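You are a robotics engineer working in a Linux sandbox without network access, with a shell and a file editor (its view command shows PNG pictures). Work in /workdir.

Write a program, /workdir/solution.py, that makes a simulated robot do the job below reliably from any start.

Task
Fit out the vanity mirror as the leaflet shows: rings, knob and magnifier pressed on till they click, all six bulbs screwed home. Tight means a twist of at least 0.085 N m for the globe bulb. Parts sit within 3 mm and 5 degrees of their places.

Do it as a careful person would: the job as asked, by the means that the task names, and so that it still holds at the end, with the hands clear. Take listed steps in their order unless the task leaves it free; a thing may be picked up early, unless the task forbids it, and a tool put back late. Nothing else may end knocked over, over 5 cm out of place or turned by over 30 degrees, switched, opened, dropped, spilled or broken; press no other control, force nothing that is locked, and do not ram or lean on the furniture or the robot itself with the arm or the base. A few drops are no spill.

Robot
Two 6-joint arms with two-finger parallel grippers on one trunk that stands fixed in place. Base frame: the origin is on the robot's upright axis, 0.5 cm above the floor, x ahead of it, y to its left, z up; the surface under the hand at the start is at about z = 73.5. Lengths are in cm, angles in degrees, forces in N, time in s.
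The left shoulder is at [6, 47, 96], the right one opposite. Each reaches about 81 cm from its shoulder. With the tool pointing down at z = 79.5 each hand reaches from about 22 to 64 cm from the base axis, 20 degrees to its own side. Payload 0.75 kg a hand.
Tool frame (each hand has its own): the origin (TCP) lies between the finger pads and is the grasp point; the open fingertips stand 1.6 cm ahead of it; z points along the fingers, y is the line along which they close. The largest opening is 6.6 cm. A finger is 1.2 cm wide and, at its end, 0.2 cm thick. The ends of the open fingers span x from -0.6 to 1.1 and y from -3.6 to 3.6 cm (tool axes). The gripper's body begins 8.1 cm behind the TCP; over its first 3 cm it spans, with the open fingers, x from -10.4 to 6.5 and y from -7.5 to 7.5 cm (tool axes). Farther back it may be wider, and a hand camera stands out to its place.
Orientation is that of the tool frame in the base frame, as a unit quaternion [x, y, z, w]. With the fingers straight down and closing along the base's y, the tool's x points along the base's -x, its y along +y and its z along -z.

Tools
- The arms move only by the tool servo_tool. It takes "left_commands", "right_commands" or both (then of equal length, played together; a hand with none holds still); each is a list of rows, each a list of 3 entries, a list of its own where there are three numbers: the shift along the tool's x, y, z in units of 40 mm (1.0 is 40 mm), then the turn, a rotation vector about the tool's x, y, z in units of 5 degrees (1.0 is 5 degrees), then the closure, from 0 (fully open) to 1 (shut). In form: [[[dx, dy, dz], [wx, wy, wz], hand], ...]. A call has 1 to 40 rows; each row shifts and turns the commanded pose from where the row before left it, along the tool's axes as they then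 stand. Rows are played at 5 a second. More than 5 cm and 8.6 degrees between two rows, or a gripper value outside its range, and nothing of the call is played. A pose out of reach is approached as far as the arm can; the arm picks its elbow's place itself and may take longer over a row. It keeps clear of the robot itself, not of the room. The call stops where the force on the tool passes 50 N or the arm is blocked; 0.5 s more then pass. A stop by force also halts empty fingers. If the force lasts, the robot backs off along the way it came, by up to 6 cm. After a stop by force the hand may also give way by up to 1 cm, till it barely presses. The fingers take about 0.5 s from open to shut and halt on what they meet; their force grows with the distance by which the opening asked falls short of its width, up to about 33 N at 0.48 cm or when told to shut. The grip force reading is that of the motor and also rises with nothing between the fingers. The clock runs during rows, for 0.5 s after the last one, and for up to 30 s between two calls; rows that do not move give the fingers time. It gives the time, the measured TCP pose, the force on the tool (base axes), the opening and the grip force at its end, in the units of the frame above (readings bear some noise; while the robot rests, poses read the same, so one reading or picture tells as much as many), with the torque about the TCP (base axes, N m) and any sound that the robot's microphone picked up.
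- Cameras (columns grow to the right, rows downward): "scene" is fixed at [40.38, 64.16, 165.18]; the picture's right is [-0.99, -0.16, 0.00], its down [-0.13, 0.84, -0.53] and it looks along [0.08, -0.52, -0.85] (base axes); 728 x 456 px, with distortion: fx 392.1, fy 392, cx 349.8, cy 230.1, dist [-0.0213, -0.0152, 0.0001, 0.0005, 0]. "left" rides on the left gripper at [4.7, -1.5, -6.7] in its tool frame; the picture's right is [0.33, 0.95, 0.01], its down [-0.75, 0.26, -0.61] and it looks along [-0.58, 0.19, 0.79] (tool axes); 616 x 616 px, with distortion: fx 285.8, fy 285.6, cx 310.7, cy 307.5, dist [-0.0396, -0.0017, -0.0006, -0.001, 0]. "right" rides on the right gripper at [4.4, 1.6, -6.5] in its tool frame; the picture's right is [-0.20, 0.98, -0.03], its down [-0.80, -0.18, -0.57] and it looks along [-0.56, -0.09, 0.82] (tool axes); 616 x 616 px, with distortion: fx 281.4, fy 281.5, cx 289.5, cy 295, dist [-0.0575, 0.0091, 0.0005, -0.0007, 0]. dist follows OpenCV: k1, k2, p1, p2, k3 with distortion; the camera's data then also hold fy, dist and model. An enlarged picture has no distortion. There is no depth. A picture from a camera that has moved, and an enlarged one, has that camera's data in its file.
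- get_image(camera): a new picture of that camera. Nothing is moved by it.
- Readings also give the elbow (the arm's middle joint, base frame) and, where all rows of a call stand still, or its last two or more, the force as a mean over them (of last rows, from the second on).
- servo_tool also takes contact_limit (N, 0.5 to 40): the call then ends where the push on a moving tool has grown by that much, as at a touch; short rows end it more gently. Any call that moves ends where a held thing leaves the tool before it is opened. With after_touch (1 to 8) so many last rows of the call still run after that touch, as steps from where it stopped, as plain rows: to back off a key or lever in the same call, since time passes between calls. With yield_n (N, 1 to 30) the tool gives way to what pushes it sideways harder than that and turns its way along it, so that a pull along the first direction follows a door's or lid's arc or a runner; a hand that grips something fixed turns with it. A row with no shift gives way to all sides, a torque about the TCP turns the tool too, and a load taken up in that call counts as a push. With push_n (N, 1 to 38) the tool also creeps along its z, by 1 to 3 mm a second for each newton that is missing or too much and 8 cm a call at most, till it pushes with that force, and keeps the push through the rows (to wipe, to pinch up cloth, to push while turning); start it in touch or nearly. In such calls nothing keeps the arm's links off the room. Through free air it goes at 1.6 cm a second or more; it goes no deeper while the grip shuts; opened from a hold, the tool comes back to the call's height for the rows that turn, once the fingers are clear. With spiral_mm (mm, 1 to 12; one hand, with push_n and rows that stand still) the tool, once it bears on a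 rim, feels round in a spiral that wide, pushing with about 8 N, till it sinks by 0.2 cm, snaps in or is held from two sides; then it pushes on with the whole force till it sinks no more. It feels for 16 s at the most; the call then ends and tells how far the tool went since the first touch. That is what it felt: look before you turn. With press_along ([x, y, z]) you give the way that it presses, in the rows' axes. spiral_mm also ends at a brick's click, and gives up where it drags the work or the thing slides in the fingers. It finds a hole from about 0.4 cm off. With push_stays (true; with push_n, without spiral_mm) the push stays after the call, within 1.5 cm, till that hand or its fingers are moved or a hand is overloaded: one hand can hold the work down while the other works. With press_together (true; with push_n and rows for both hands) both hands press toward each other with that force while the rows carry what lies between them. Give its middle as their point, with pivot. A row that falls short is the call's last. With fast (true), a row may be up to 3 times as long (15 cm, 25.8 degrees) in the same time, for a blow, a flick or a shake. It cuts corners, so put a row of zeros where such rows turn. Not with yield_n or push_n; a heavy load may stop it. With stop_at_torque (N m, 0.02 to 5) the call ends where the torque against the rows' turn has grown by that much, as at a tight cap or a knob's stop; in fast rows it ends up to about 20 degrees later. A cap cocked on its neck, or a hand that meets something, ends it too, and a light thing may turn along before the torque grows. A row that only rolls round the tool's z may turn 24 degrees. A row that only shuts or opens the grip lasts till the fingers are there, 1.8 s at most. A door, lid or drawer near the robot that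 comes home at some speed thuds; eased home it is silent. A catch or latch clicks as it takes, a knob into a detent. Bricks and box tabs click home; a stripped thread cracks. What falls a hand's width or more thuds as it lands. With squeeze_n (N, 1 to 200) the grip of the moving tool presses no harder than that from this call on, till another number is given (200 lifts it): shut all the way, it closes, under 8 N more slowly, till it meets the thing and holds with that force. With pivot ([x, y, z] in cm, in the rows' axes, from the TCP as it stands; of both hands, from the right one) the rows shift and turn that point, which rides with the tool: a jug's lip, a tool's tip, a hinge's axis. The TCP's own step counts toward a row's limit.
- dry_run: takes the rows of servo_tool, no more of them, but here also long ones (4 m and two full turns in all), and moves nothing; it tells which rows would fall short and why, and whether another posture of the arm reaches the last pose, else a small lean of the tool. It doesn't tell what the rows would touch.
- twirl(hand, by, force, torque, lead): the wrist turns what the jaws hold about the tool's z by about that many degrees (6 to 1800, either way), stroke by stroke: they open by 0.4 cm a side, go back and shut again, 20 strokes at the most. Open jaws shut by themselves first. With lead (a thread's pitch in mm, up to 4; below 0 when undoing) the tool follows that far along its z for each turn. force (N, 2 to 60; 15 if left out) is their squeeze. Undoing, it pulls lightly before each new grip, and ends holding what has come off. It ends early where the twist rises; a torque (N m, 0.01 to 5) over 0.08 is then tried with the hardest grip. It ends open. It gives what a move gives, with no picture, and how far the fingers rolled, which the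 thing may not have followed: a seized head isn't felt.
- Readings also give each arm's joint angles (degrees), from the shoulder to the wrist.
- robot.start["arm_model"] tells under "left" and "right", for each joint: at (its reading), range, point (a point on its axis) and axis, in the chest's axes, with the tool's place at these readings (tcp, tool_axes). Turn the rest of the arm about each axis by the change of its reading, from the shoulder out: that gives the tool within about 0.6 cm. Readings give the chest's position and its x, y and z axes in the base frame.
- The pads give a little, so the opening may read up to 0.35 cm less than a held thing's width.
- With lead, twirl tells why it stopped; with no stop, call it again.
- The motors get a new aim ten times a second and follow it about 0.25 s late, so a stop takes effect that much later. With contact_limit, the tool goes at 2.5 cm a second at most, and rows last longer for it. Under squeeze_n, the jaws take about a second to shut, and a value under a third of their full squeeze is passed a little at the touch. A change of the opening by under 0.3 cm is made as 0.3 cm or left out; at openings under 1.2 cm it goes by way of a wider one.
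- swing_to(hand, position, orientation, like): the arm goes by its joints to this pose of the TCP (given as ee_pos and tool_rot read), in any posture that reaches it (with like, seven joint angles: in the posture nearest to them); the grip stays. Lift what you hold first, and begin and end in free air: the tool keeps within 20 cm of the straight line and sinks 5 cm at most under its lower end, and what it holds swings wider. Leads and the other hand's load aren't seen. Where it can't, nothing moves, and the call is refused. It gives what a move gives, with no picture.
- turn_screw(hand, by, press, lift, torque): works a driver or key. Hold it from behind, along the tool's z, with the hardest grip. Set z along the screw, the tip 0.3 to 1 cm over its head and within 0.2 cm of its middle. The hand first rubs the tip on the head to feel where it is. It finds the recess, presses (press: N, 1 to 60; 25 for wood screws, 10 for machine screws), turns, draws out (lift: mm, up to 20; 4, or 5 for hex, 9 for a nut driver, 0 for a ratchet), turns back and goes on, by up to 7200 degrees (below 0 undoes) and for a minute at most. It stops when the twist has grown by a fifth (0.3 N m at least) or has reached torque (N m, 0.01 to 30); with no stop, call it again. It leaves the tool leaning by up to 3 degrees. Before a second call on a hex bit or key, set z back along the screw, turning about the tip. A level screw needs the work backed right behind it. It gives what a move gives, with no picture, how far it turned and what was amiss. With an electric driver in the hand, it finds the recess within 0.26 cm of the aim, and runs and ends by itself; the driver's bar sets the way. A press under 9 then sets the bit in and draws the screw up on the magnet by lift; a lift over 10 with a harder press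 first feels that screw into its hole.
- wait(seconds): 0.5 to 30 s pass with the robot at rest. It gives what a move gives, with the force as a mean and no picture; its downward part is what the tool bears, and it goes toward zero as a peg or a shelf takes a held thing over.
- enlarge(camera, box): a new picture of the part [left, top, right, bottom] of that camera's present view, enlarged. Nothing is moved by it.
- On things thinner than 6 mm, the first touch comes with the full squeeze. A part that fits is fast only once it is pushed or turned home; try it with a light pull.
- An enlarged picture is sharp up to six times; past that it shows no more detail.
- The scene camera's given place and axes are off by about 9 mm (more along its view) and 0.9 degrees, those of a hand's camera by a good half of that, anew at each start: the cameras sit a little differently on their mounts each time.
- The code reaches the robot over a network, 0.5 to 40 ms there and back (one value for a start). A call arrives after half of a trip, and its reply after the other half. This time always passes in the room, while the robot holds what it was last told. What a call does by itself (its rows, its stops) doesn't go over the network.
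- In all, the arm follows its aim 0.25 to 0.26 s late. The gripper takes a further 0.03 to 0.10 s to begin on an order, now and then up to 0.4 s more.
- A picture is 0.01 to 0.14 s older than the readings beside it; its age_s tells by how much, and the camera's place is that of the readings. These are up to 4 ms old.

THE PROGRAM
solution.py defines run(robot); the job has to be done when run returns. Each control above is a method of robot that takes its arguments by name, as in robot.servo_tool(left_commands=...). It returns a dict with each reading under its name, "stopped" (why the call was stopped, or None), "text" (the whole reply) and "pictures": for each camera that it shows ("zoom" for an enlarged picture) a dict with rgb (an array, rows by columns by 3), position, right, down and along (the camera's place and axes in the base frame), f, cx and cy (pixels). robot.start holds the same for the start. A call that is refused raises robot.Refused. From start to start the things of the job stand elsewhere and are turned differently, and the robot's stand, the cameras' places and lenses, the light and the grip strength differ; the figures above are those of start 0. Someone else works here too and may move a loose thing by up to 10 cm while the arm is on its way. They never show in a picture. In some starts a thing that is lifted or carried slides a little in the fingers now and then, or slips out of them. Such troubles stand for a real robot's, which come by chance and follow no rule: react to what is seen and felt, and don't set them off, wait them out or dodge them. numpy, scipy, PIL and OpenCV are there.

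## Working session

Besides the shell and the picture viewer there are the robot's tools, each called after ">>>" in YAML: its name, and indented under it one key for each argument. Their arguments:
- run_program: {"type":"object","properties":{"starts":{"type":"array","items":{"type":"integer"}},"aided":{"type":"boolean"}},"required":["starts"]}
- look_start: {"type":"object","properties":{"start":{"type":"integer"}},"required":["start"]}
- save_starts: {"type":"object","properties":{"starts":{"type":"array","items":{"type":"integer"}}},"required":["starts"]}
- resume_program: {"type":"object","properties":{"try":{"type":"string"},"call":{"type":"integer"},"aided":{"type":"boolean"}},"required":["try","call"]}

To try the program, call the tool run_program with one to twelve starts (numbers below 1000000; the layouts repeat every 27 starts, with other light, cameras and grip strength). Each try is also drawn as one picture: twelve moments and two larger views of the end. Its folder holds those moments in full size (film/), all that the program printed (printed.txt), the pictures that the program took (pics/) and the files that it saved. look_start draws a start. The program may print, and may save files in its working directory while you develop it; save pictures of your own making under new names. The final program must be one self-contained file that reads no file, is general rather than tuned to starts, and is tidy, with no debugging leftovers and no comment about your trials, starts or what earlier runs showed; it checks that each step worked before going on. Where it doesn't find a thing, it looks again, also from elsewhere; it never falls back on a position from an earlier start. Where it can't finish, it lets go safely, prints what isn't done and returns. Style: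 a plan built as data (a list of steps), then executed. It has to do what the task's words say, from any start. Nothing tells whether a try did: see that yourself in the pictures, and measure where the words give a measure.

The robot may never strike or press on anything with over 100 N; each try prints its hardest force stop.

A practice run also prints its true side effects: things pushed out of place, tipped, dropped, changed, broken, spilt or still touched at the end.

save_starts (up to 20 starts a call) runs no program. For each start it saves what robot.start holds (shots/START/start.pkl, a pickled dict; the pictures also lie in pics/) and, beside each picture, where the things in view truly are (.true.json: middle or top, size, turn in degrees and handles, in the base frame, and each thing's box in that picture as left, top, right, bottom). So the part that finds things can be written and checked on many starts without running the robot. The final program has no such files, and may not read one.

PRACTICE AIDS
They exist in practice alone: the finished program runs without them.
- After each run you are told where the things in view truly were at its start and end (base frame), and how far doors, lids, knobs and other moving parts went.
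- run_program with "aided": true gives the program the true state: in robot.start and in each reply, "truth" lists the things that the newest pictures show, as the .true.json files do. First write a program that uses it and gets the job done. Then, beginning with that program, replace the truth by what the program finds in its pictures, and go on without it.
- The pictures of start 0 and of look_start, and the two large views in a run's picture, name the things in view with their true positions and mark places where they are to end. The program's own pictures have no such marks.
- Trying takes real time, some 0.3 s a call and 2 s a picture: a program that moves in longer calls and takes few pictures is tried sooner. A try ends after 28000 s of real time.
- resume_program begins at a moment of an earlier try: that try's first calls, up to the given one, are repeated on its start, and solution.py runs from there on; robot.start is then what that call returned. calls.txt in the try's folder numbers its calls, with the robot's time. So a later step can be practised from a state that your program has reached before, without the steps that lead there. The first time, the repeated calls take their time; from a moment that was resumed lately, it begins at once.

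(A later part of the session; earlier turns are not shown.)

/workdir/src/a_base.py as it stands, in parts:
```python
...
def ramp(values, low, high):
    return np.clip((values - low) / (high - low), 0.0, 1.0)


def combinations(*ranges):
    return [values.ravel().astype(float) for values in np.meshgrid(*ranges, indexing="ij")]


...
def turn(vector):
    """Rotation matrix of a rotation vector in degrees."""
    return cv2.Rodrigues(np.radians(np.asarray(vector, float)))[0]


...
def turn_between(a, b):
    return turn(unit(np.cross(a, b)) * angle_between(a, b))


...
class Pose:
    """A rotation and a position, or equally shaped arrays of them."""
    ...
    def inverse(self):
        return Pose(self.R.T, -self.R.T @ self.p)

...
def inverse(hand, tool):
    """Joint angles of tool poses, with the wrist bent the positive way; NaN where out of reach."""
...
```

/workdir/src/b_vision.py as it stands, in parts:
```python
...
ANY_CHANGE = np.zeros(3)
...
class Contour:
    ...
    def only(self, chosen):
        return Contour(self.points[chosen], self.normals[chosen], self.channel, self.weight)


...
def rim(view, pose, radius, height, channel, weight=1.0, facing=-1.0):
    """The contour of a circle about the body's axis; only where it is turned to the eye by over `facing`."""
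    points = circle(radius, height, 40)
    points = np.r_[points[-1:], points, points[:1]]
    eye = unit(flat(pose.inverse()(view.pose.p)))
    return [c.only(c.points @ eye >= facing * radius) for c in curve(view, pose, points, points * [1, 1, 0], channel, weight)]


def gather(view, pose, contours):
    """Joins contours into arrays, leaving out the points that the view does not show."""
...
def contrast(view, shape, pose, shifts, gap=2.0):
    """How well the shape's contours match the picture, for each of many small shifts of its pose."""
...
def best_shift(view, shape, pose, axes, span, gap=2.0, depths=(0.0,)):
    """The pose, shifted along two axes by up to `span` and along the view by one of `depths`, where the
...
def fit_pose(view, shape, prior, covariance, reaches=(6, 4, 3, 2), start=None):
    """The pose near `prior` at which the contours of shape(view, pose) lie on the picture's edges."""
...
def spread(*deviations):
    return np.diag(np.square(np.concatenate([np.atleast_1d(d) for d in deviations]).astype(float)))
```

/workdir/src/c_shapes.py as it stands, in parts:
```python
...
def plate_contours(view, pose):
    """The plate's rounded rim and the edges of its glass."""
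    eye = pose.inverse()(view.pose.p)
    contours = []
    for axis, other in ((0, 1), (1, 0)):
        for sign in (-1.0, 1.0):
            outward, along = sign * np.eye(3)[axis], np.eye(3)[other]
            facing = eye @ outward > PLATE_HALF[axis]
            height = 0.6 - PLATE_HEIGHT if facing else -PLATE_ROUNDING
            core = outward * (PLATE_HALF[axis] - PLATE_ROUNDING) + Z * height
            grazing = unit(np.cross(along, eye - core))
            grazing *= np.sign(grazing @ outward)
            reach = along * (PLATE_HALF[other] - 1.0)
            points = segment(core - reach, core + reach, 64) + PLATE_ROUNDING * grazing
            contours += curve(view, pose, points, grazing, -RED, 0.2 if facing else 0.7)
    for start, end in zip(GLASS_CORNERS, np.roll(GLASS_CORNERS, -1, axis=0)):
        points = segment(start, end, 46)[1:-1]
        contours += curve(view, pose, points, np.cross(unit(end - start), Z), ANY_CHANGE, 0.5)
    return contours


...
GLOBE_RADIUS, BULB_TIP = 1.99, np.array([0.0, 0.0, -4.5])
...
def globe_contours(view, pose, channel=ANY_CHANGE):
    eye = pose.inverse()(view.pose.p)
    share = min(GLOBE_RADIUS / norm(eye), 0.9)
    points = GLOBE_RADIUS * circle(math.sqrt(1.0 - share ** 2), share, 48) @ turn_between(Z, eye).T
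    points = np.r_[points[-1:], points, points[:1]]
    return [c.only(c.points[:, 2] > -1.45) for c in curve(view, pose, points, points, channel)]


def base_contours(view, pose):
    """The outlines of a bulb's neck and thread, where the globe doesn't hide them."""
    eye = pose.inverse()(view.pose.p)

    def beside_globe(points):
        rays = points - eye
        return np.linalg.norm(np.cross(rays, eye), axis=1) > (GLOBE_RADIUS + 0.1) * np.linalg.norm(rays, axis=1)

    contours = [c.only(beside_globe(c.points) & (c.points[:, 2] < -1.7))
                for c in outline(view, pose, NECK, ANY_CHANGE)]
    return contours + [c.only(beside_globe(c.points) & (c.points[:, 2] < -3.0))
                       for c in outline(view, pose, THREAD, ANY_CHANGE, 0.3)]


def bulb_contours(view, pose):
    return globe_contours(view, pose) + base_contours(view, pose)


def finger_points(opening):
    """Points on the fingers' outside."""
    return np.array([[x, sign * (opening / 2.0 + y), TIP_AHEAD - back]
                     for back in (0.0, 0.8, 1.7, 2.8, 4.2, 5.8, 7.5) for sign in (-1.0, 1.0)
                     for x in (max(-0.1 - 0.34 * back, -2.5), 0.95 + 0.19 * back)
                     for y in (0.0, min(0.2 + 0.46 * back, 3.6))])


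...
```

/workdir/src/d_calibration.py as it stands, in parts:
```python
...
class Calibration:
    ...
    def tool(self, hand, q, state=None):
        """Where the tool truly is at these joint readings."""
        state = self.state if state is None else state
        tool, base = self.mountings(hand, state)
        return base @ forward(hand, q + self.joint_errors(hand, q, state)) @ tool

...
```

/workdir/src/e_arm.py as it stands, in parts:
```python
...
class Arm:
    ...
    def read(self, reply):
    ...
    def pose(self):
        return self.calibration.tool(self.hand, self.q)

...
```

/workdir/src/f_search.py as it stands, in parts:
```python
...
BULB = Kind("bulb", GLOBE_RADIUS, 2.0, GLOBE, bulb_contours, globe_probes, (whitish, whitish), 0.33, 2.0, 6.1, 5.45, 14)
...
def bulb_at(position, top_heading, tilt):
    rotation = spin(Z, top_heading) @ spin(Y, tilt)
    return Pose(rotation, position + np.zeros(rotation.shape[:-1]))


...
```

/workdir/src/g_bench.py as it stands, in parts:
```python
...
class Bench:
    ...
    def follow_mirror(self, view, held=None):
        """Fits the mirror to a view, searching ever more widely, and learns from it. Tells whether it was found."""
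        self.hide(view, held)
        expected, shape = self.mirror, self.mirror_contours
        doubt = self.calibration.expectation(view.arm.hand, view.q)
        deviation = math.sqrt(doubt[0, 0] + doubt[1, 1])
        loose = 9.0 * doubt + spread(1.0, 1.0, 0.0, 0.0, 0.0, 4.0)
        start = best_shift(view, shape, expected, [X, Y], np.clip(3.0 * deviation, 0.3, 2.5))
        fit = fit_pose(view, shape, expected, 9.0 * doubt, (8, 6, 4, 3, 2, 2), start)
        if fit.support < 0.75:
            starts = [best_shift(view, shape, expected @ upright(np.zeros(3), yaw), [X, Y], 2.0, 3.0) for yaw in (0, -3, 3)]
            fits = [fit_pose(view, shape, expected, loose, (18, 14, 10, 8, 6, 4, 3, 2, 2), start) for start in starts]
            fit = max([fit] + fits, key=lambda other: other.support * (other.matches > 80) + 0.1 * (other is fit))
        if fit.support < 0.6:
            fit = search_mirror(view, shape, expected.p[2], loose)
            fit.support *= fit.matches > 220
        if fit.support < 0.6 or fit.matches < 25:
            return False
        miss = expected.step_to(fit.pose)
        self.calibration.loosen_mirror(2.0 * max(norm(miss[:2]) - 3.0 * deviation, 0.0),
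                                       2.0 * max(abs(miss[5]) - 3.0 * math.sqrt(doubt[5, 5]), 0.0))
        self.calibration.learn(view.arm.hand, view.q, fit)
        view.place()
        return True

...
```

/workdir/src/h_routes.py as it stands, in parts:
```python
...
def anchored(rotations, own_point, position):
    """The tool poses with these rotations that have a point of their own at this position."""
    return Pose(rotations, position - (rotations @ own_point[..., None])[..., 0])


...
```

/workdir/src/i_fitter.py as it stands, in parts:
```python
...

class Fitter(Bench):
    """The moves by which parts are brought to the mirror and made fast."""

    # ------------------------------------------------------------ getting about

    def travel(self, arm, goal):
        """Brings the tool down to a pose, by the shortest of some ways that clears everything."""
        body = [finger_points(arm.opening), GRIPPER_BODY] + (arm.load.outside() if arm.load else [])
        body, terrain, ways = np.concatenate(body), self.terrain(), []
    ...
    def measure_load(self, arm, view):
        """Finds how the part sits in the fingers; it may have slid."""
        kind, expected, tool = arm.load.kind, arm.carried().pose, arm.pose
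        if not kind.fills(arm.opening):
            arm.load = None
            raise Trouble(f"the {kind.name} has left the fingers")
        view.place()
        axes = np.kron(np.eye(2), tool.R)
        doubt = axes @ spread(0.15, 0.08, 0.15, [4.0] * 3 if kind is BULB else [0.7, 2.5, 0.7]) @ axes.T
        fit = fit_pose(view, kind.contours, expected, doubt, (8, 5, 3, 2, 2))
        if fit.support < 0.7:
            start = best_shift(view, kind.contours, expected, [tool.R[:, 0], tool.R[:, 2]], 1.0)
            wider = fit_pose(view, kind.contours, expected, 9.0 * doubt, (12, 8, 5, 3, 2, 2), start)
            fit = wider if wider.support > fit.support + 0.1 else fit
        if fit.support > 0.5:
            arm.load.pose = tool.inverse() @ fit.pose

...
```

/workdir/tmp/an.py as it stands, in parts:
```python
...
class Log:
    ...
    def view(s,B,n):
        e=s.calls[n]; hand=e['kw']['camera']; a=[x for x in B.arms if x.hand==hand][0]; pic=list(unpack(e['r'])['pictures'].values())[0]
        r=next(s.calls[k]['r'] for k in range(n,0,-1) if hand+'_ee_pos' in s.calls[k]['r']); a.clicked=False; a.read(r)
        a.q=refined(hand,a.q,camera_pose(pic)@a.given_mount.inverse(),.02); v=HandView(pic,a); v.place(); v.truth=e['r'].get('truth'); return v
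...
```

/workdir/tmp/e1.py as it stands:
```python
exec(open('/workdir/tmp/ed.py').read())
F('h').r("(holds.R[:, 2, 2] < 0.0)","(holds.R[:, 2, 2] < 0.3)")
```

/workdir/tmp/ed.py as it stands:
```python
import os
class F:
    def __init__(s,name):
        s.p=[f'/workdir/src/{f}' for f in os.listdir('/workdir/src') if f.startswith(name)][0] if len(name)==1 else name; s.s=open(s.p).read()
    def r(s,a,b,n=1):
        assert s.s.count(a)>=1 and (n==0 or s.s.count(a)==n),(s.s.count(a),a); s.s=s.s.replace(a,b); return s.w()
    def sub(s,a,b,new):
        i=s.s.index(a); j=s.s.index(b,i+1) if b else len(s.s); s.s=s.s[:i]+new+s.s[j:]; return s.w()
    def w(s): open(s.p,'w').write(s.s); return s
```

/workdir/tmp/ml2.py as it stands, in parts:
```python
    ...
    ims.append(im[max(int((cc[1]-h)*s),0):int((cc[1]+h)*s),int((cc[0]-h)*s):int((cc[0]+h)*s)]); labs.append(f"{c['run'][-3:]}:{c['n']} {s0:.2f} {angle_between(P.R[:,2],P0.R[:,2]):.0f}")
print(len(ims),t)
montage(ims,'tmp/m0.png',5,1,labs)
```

View /workdir/tmp/m0.png

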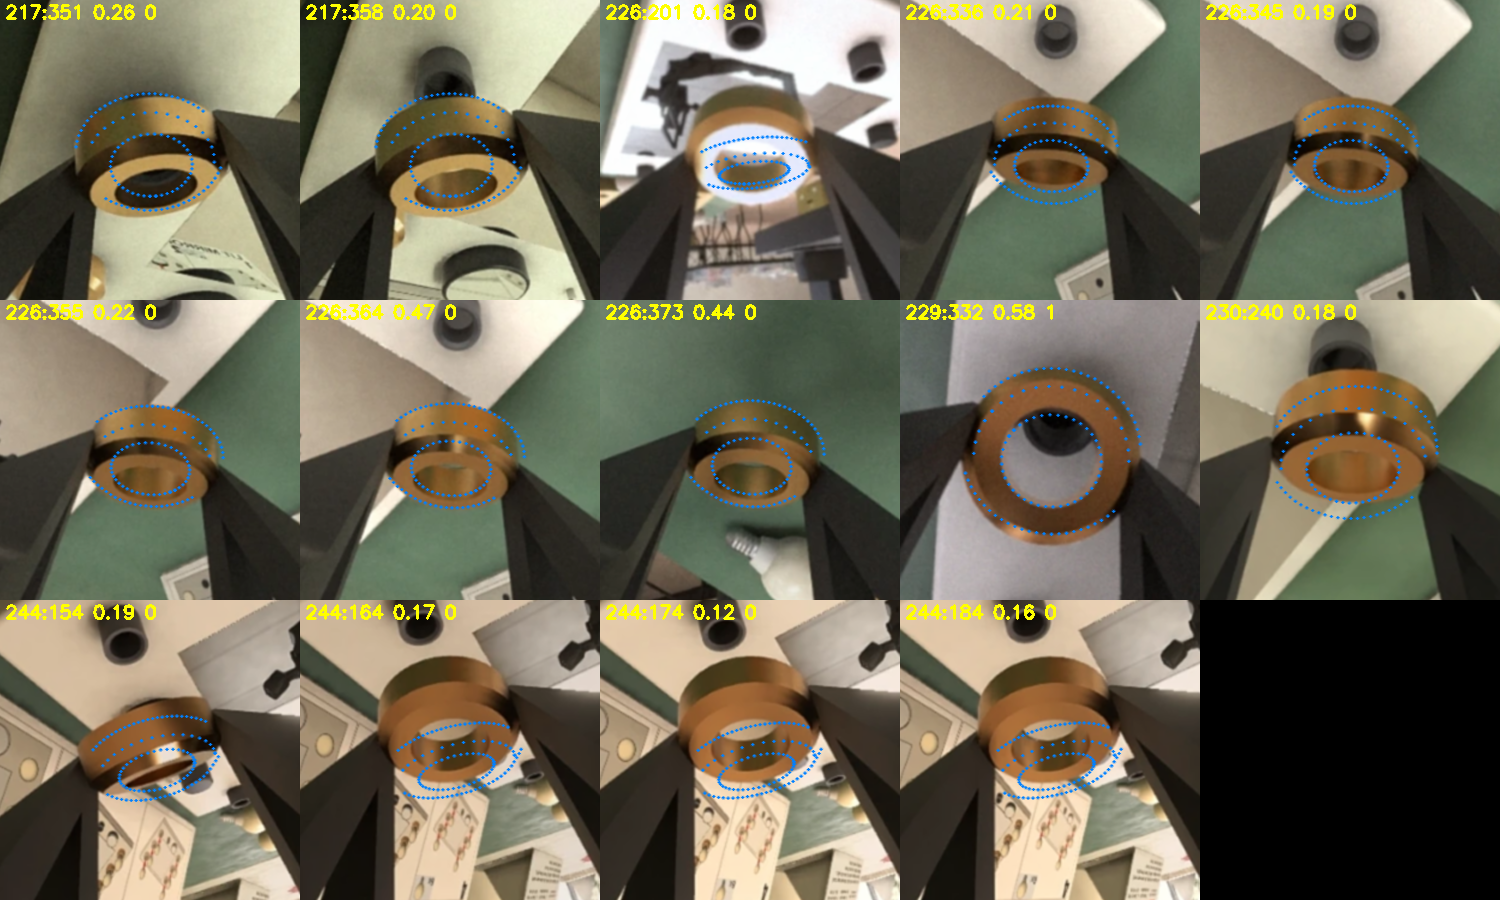

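```bash
cd /workdir && mkdir -p bak/src_ctx6 && cp src/*.py bak/src_ctx6/ && python - <<'E'
exec(open('tmp/ed.py').read())
F('i').sub('''        if fit.support < 0.7:
            start = best_shift(view, kind.contours, expected, [tool.R[:, 0]''','''        if fit.support > 0.5:
            arm.load.pose''','''        if fit.support < 0.72:
            fits = [fit_pose(view, kind.contours, start, 4.0 * doubt, (8, 5, 3, 2, 2)) for start in swivelled(view, arm.load, tool)]
            fit = max([fit] + fits, key=lambda other: other.support + 0.06 * (other is fit))
''')
F('i').r('''class Fitter(Bench):''','''def swivelled(view, load, tool):
    """The few poses that match the view best, of all into which a part can turn and slide between the pads."""
    kind, own = load.kind, load.pose
    if kind is BULB:
        turns = np.transpose(combinations(range(-36, 37, 6), range(-36, 37, 6), (0,)))
        globe = best_shift(view, globe_contours, tool @ own, tool.R.T[::2], 1.0)
        poses = [globe @ Pose(turn(by), np.zeros(3)) for by in turns]
    else:
        middle, square = Z * kind.height / 2.0, turn_between(own.R[:, 2], own.R[:, 2] * [1, 0, 1]) @ own.R
        poses = [tool @ anchored(turn(Y * by) @ square, middle, own(middle) * [1, 0, 1]) for by in range(-48, 49, 6)]
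        poses = [best_shift(view, kind.contours, pose, tool.R.T[::2], 1.0) for pose in poses]
    return sorted(poses, key=lambda pose: -contrast(view, kind.contours, pose, np.zeros((1, 3)), 3.0)[0])[:6]


class Fitter(Bench):''')
E
rm -f tmp/m0.png; python tmp/ml2.py r .62 0 40 2
```

```text
14 0.2699868679046631
```

View /workdir/tmp/m0.png

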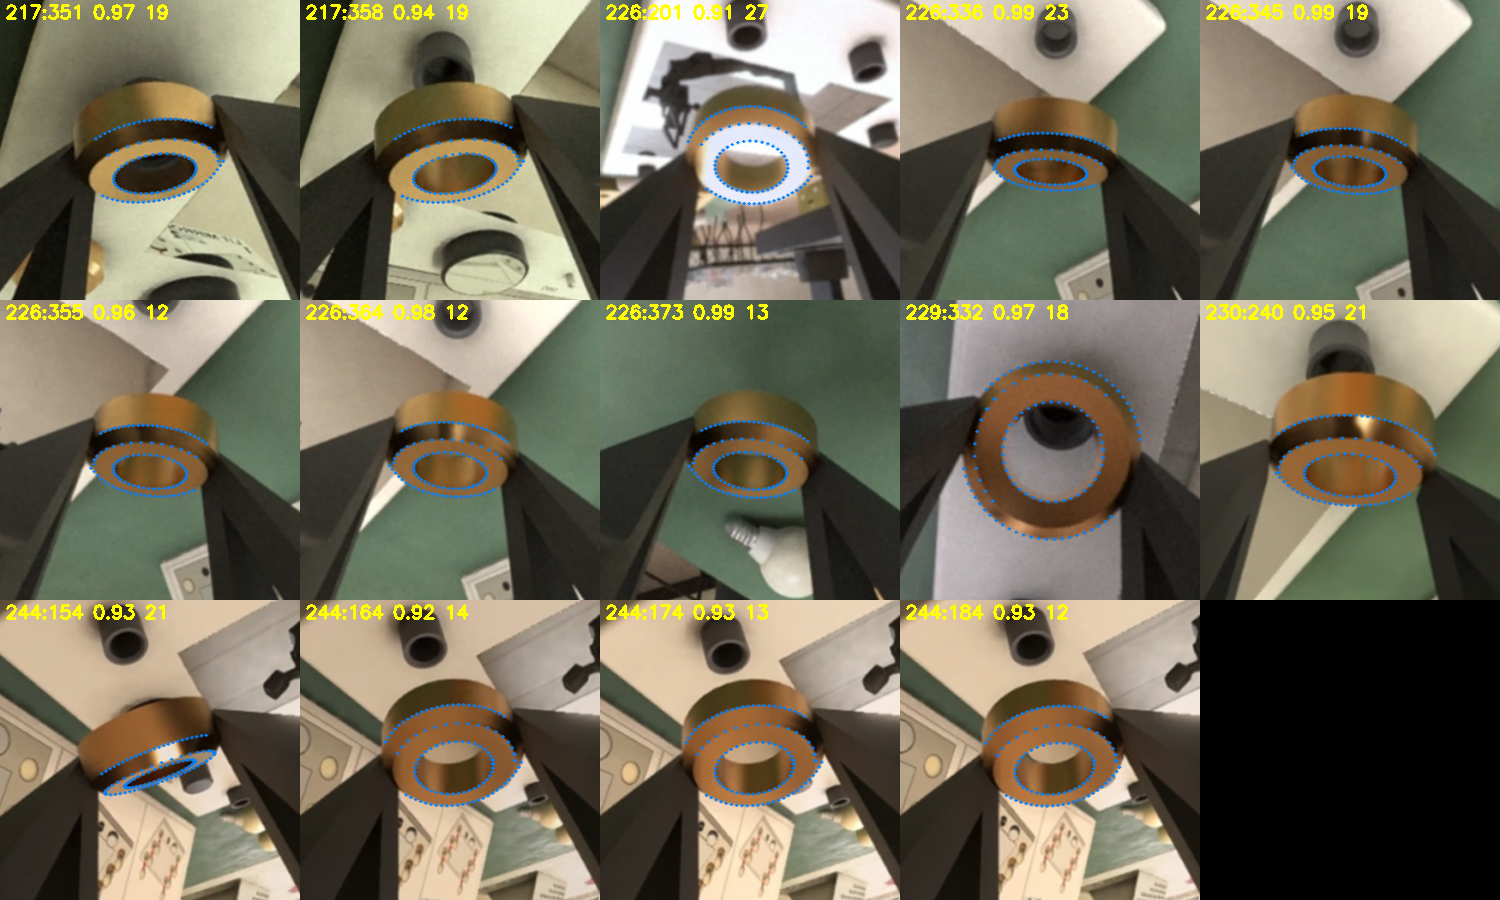

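```bash
cd /workdir && rm -f tmp/m0.png; python tmp/ml2.py bkm .7 0 40 2
```

```text
20 0.17022085189819336
```

View /workdir/tmp/m0.png

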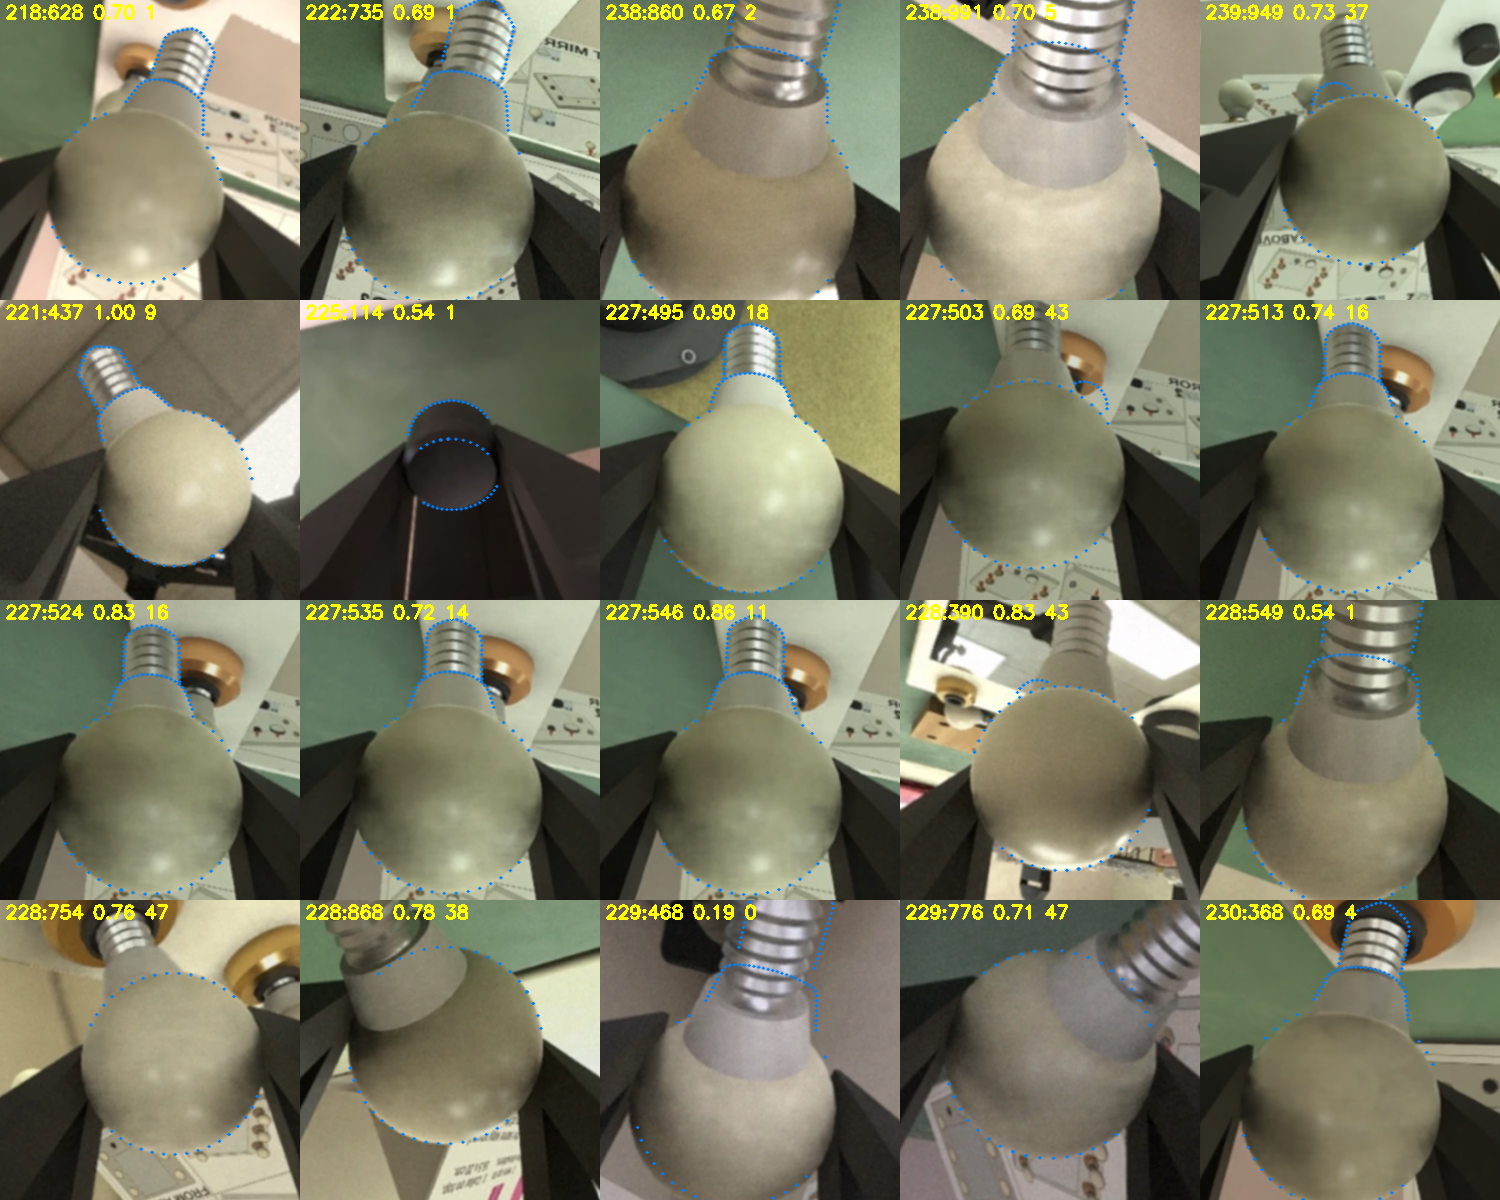

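```bash
cd /workdir && python - <<'E'
exec(open('tmp/ed.py').read())
F('i').r('''key=lambda other: other.support + 0.06 * (other is fit))
''','''key=lambda other: math.sqrt(other.matches) * (other.support + 0.08 * (other is fit)))
''').r('''    return sorted(poses, key=lambda pose: -contrast(view, kind.contours, pose, np.zeros((1, 3)), 3.0)[0])[:6]
''','''    merits = [contrast(view, kind.contours, pose, np.zeros((1, 3)), 3.0)[0]
              * math.sqrt(len(gather(view, pose, kind.contours(view, pose))[0])) for pose in poses]
    return [poses[k] for k in np.argsort(merits)[-8:]]
''')
E
rm -f tmp/m0.png; python tmp/ml2.py bkm .7 0 40 2
```

```text
20 0.2807502746582031
```

View /workdir/tmp/m0.png

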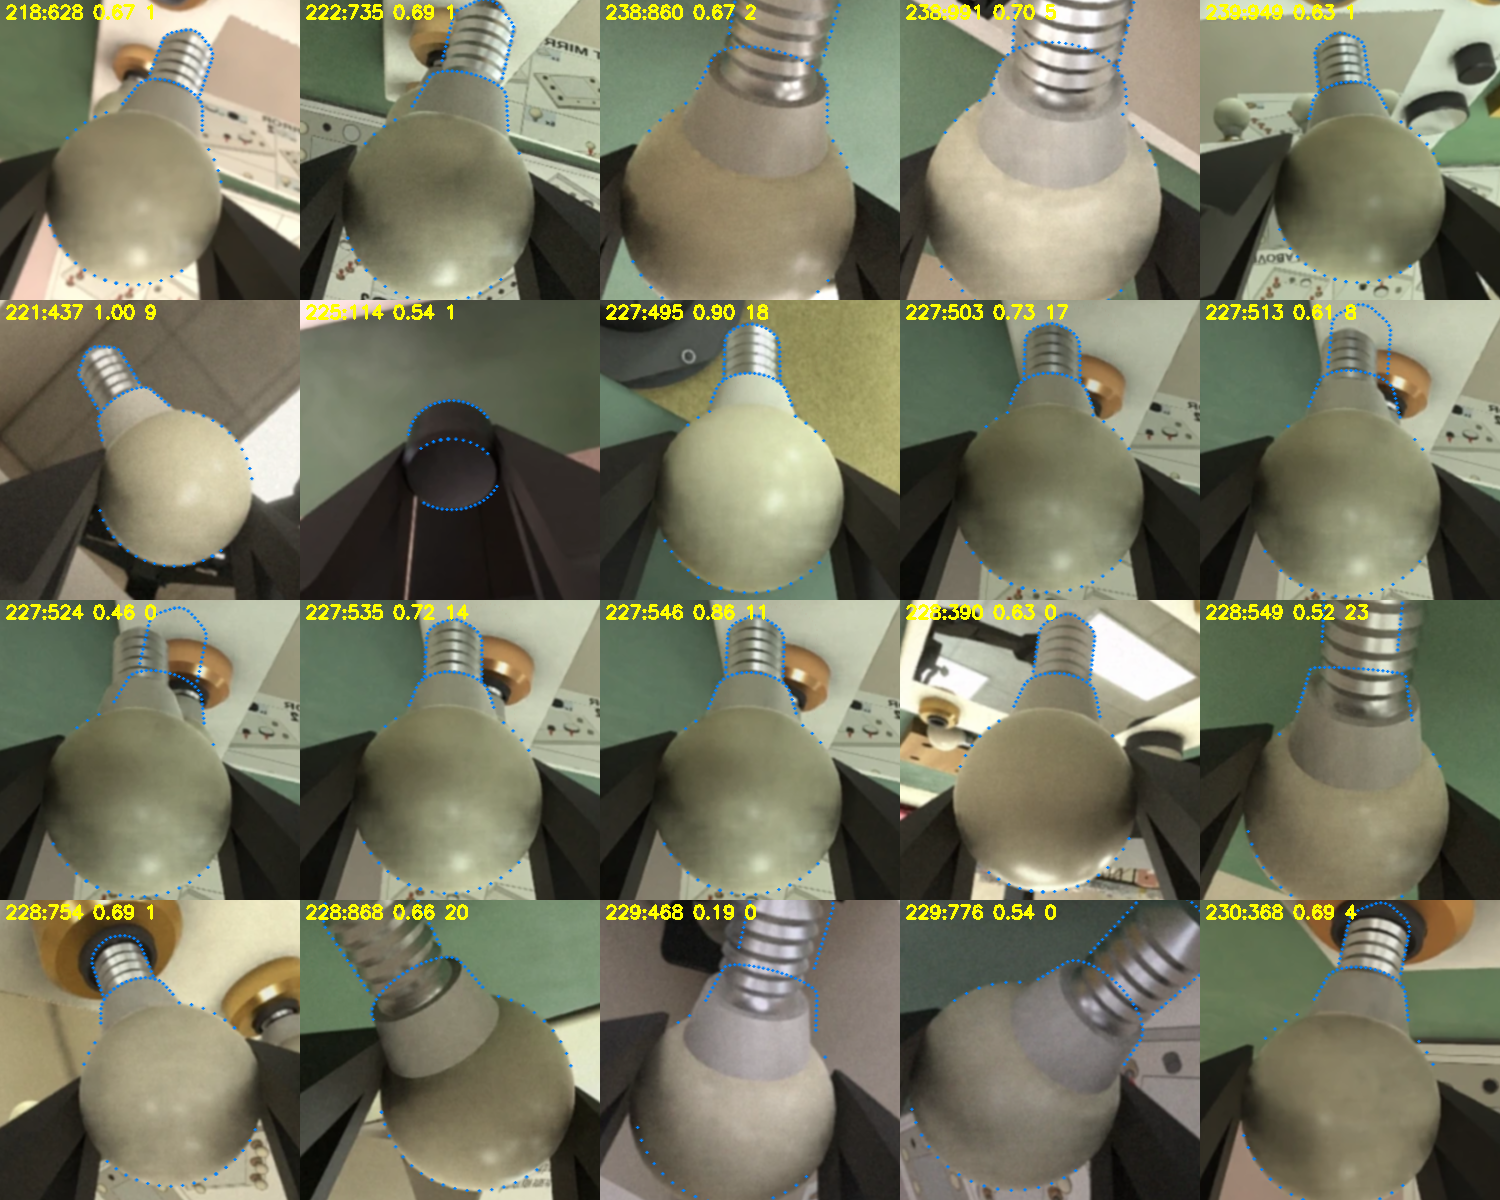

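```bash
cd /workdir && python - <<'E'
exec(open('tmp/ed.py').read())
F('i').r('''key=lambda other: math.sqrt(other.matches) * (other.support + 0.08 * (other is fit)))
''','''key=lambda other: other.support * (other.matches >= fit.matches) + 0.1 * (other is fit))
''').sub('''    merits = [contrast(view, kind.contours''','''

class Fitter''','''    counts = np.array([len(gather(view, pose, kind.contours(view, pose))[0]) for pose in poses])
    merits = [contrast(view, kind.contours, pose, np.zeros((1, 3)), 4.0)[0] for pose in poses]
    return [poses[k] for k in np.argsort(merits * ramp(counts, 0.0, 0.7 * counts.max()))[-10:]]
''')
F('c').r('''    contours = [c.only(beside_globe(c.points) & (c.points[:, 2] < -1.7))
''','''    contours = [c.only(beside_globe(c.points) & (c.points[:, 2] < -1.7) & (np.maximum(c.points[:, 2], eye[2]) > -2.59))
''').r('''where the globe doesn't hide them."""''','''where the bulb itself doesn't hide them."""''')
E
rm -f tmp/m0.png; python tmp/ml2.py bkm .66 0 40 1
```

```text
34 0.007826805114746094
```

View /workdir/tmp/m0.png

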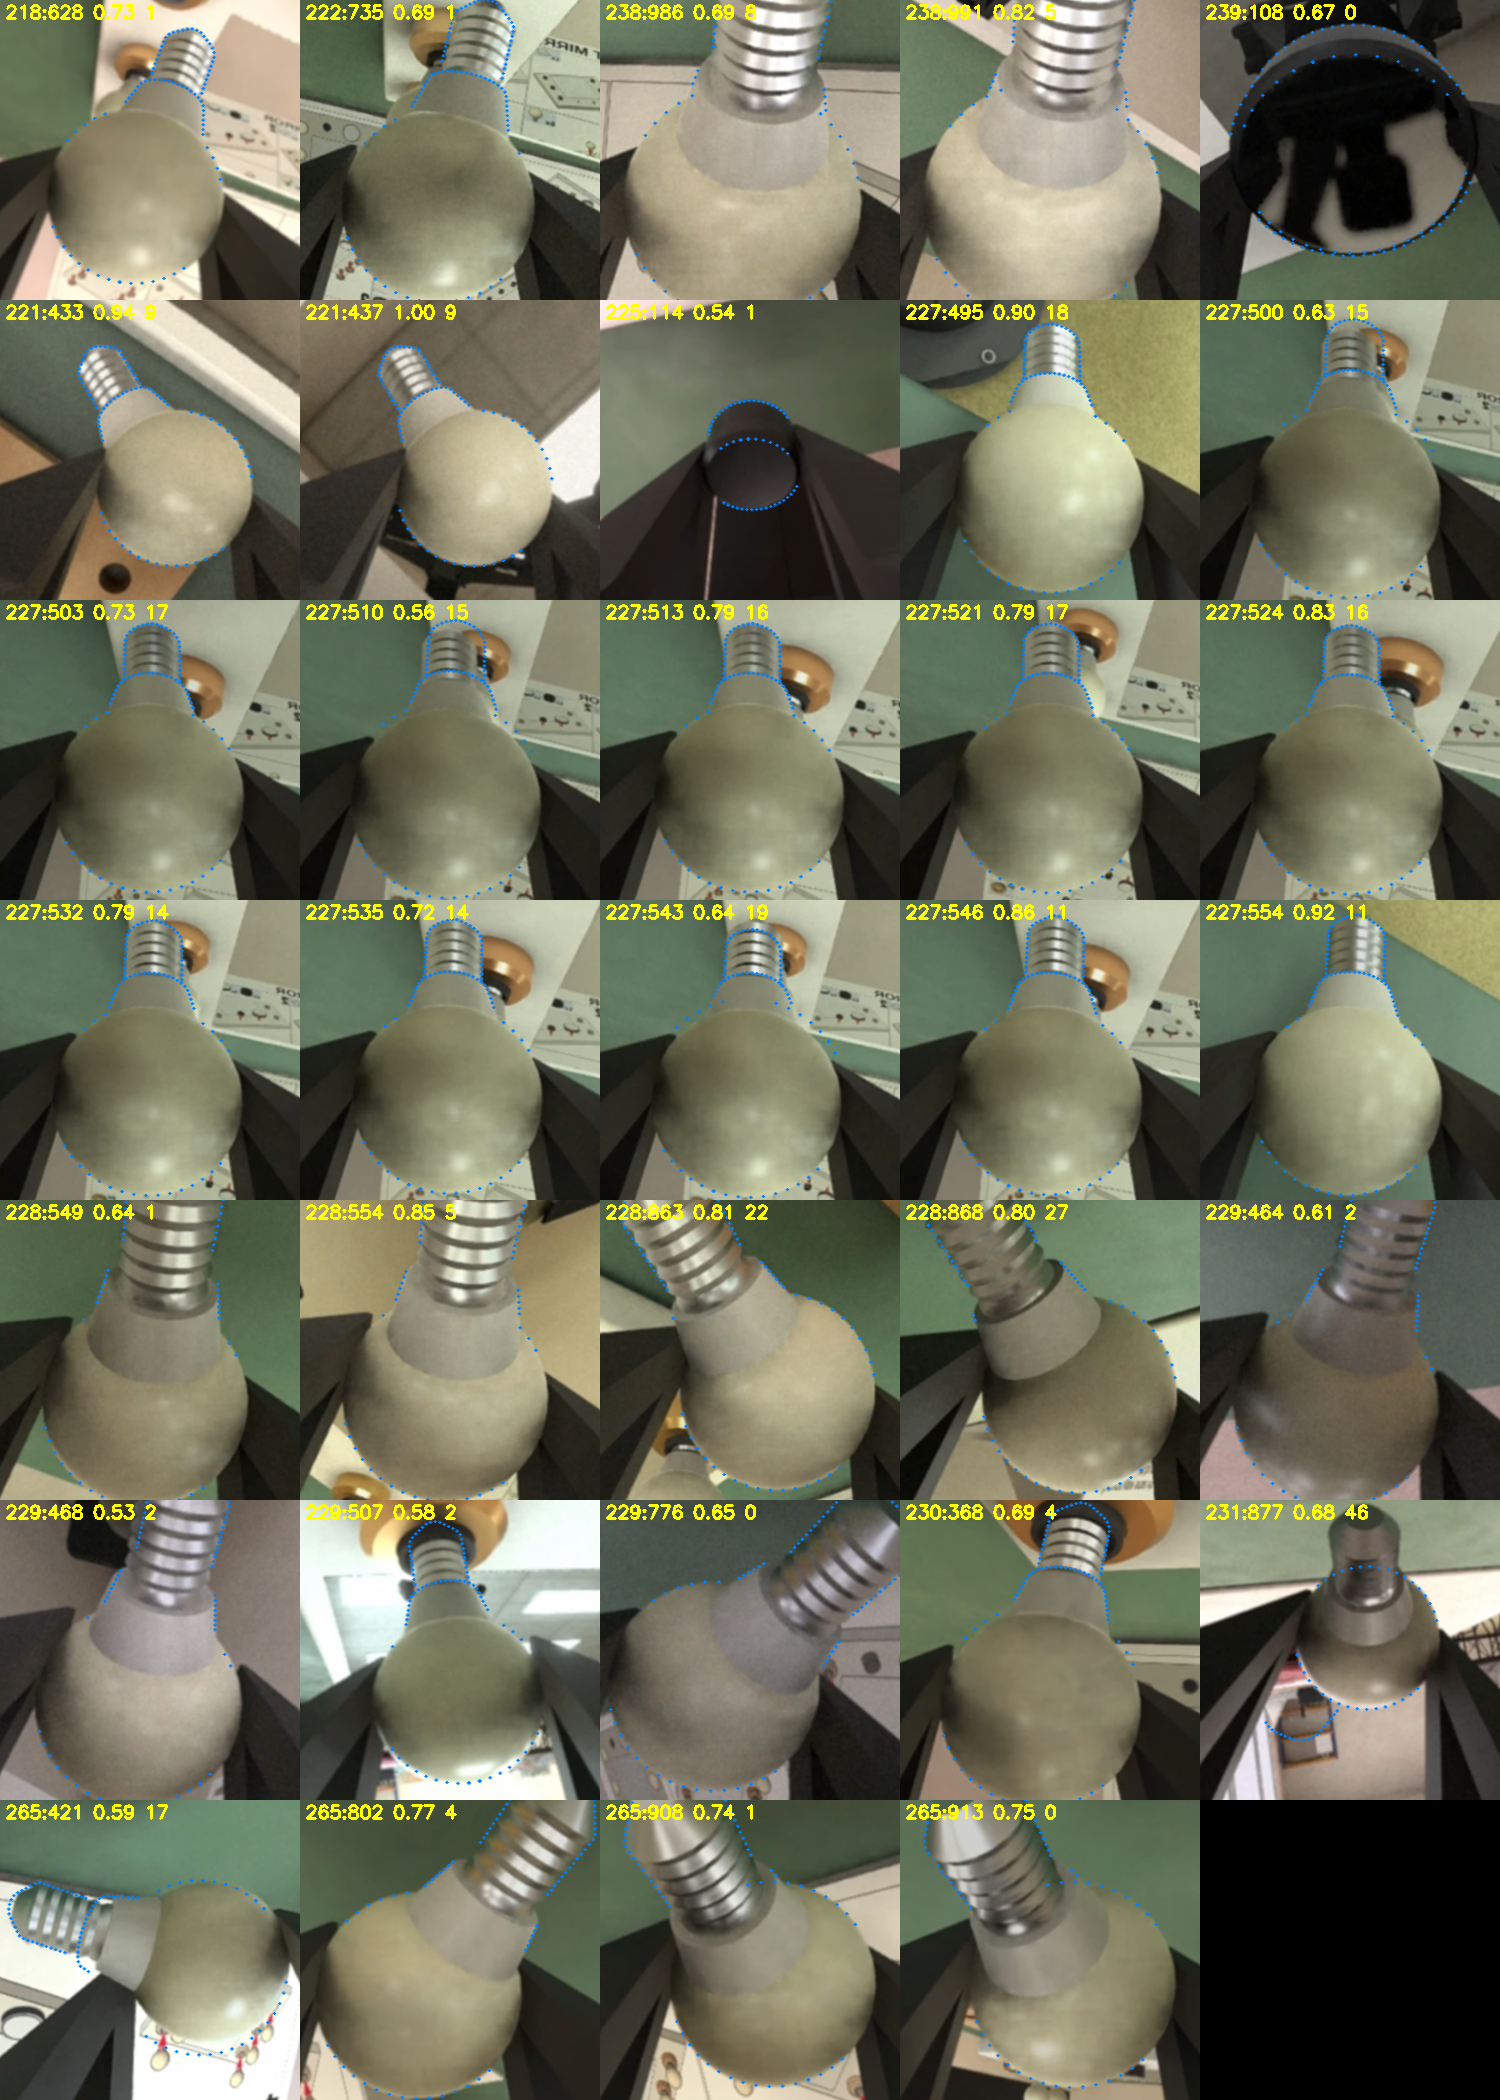

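```bash
cd /workdir && python - <<'E'
exec(open('tmp/ed.py').read())
F('i').sub('''        turns = np.transpose(combinations(range(-36''','''    else:
        middle''','''        globe = best_shift(view, globe_contours, tool @ own, tool.R.T[::2], 1.0)
        globe = fit_pose(view, globe_contours, globe, spread([0.15] * 3, [0.1] * 3)).pose
        poses = [globe @ bulb_at(np.zeros(3), toward, tilt) for tilt in range(0, 181, 7)
                 for toward in np.arange(0.0, 360.0, 7.0 / max(math.sin(math.radians(tilt)), 0.01))]
''')
F('c').r('''    return globe_contours(view, pose) + base_contours(view, pose)
''','''    eye = pose.inverse()(view.pose.p)
    collar = [c.only(c.points @ eye > 2.0 * GLOBE_RADIUS ** 2) for c in rim(view, pose, 1.12, -1.65, ANY_CHANGE, facing=0.0)]
    return globe_contours(view, pose) + base_contours(view, pose) + collar
''')
E
rm -f tmp/m0.png; python tmp/ml2.py b .66 12 40 1
```

```text
20 0.008447408676147461
```

View /workdir/tmp/m0.png

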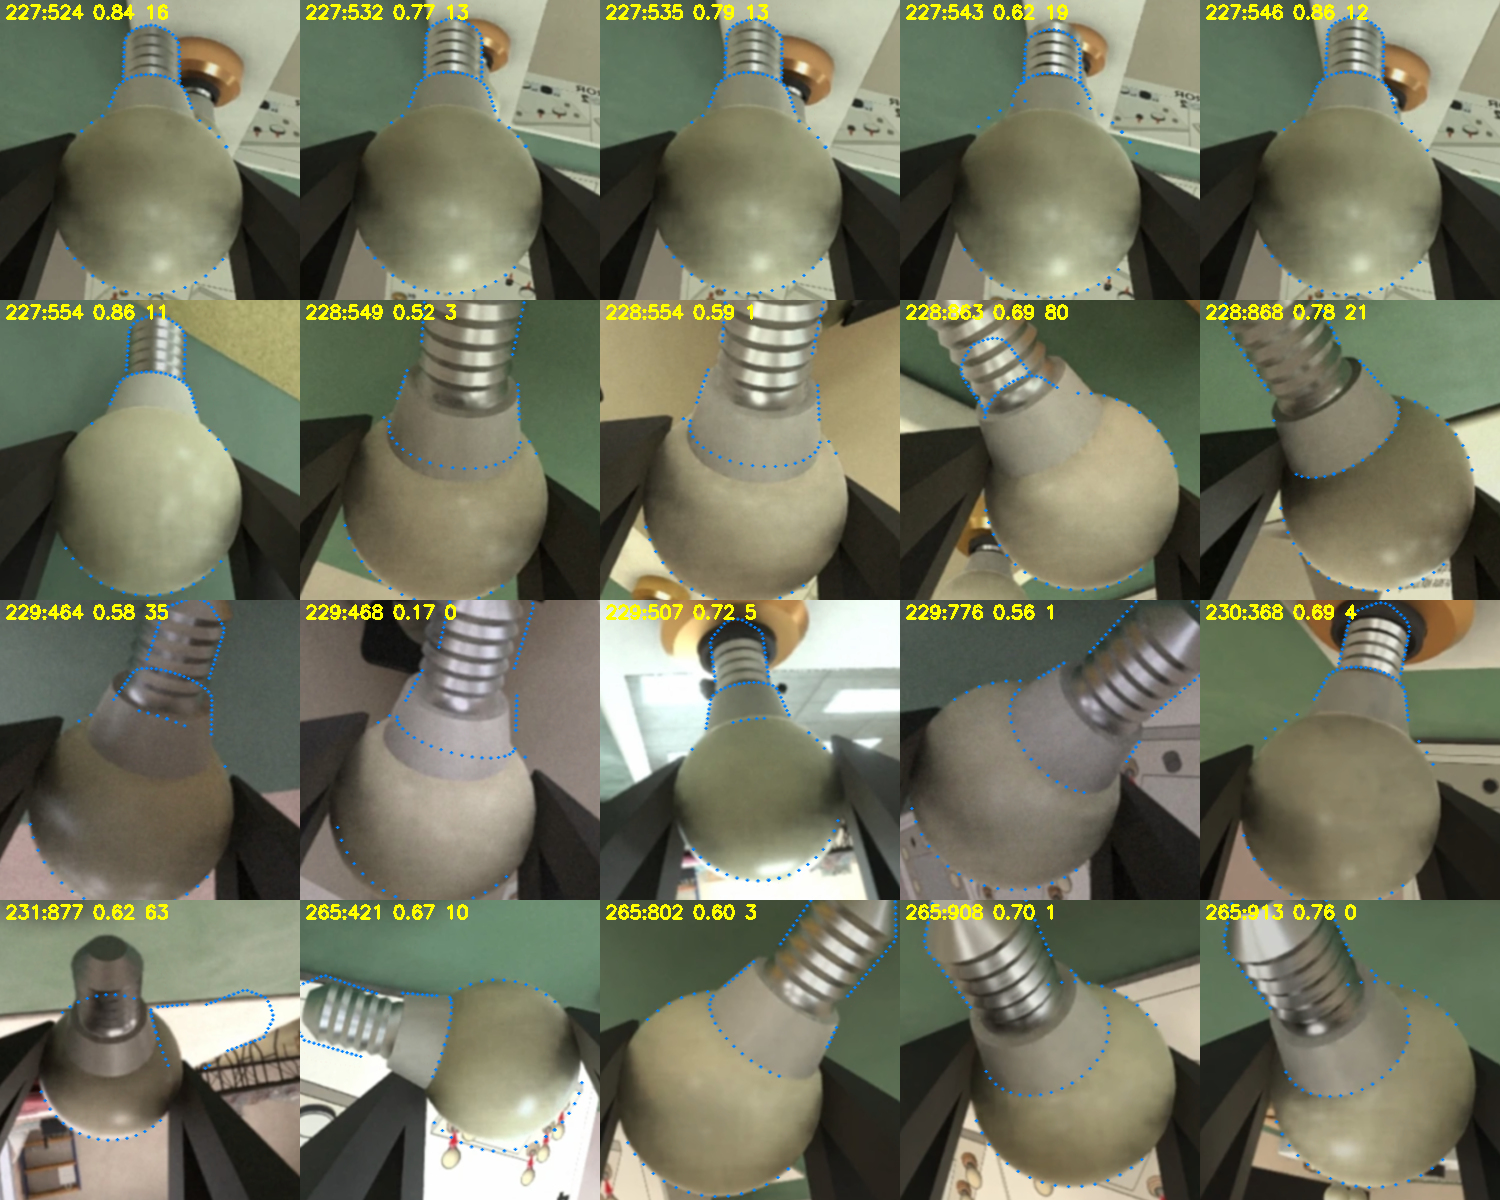

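```bash
cd /workdir && python - <<'E'
exec(open('tmp/ed.py').read())
F('i').sub('''        globe = fit_pose(view, globe_contours, globe, spread([0.15]''','''    else:
        middle''','''        globe = fit_pose(view, globe_contours, tool @ own, spread([0.2] * 3, [0.1] * 3), start=globe).pose
        marks = range(-30, 31, 5)
        poses = [globe @ Pose(turn(by), np.zeros(3)) for by in np.transpose(combinations(marks, marks, (0,)))]
''').sub('''            fit = max([fit] + fits, key=lambda other: other.support * (other.matches''','''        if fit.support > 0.5:
            arm.load''','''            fit = max([fit] + [other for other in fits if other.support > max(fit.support + 0.12, 0.7)
                               and other.matches > fit.matches], key=lambda other: other.support)
''')
F('c').sub('''    eye = pose.inverse()(view.pose.p)
    collar''','''

def finger_points''','''    return globe_contours(view, pose) + base_contours(view, pose)
''')
s=open('tmp/ml2.py').read().replace("print(len(ims),t)","print(labs)"); open('tmp/ml2.py','w').write(s)
E
python tmp/ml2.py bkmr .72 | tr -d "'"
```

```text
[217:351 0.97 19, 217:356 0.98 19, 217:358 0.94 19, 217:362 0.97 24, 218:628 0.75 2, 218:687 0.81 1, 222:131 1.00 0, 222:735 0.69 1, 238:615 0.64 2, 238:860 0.66 2, 238:986 0.53 1, 238:991 0.81 5, 239:108 0.67 0, 239:949 0.74 0, 221:433 0.94 9, 221:437 0.94 9, 221:750 0.63 0, 225:114 0.54 1, 225:193 0.62 3, 225:705 0.67 2, 226:201 0.91 27, 226:204 0.12 0, 226:336 0.99 23, 226:338 0.99 23, 226:345 0.99 19, 226:347 0.99 14, 226:355 0.97 12, 226:357 0.95 11, 226:364 0.98 12, 226:366 0.94 13, 226:373 0.99 13, 227:233 0.66 0, 227:495 0.90 18, 227:500 0.81 17, 227:503 0.69 16, 227:510 0.81 16, 227:513 0.78 16, 227:521 0.74 17, 227:524 0.82 16, 227:532 0.73 14, 227:535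 0.70 13, 227:543 0.66 13, 227:546 0.85 11, 227:554 0.92 11, 228:290 0.69 3, 228:328 0.79 3, 228:390 0.63 0, 228:393 0.71 2, 228:549 0.64 1, 228:554 0.85 5, 228:754 0.64 2, 228:863 0.83 27, 228:868 0.79 25, 229:321 0.97 18, 229:323 0.97 19, 229:330 0.98 19, 229:332 0.98 18, 229:464 0.61 2, 229:468 0.53 2, 229:507 0.58 2, 229:776 0.65 0, 229:781 0.72 1, 230:238 0.95 21, 230:240 0.95 21, 230:368 0.69 4, 230:445 0.65 1, 231:592 0.63 2, 231:877 0.75 9, 232:463 0.94 12, 232:525 0.70 2, 244:154 0.93 21, 244:157 0.85 21, 244:164 0.92 14, 244:167 0.86 14, 244:174 0.93 13, 244:177 0.87 13, 244:184 0.93 12, 244:187 0.93 13, 244:371 0.95 0, 244:375 0.99 4, 265:421 0.38 0, 265:802 0.79 5, 265:807 0.71 2, 265:908 0.74 1, 265:913 0.75 0]
```

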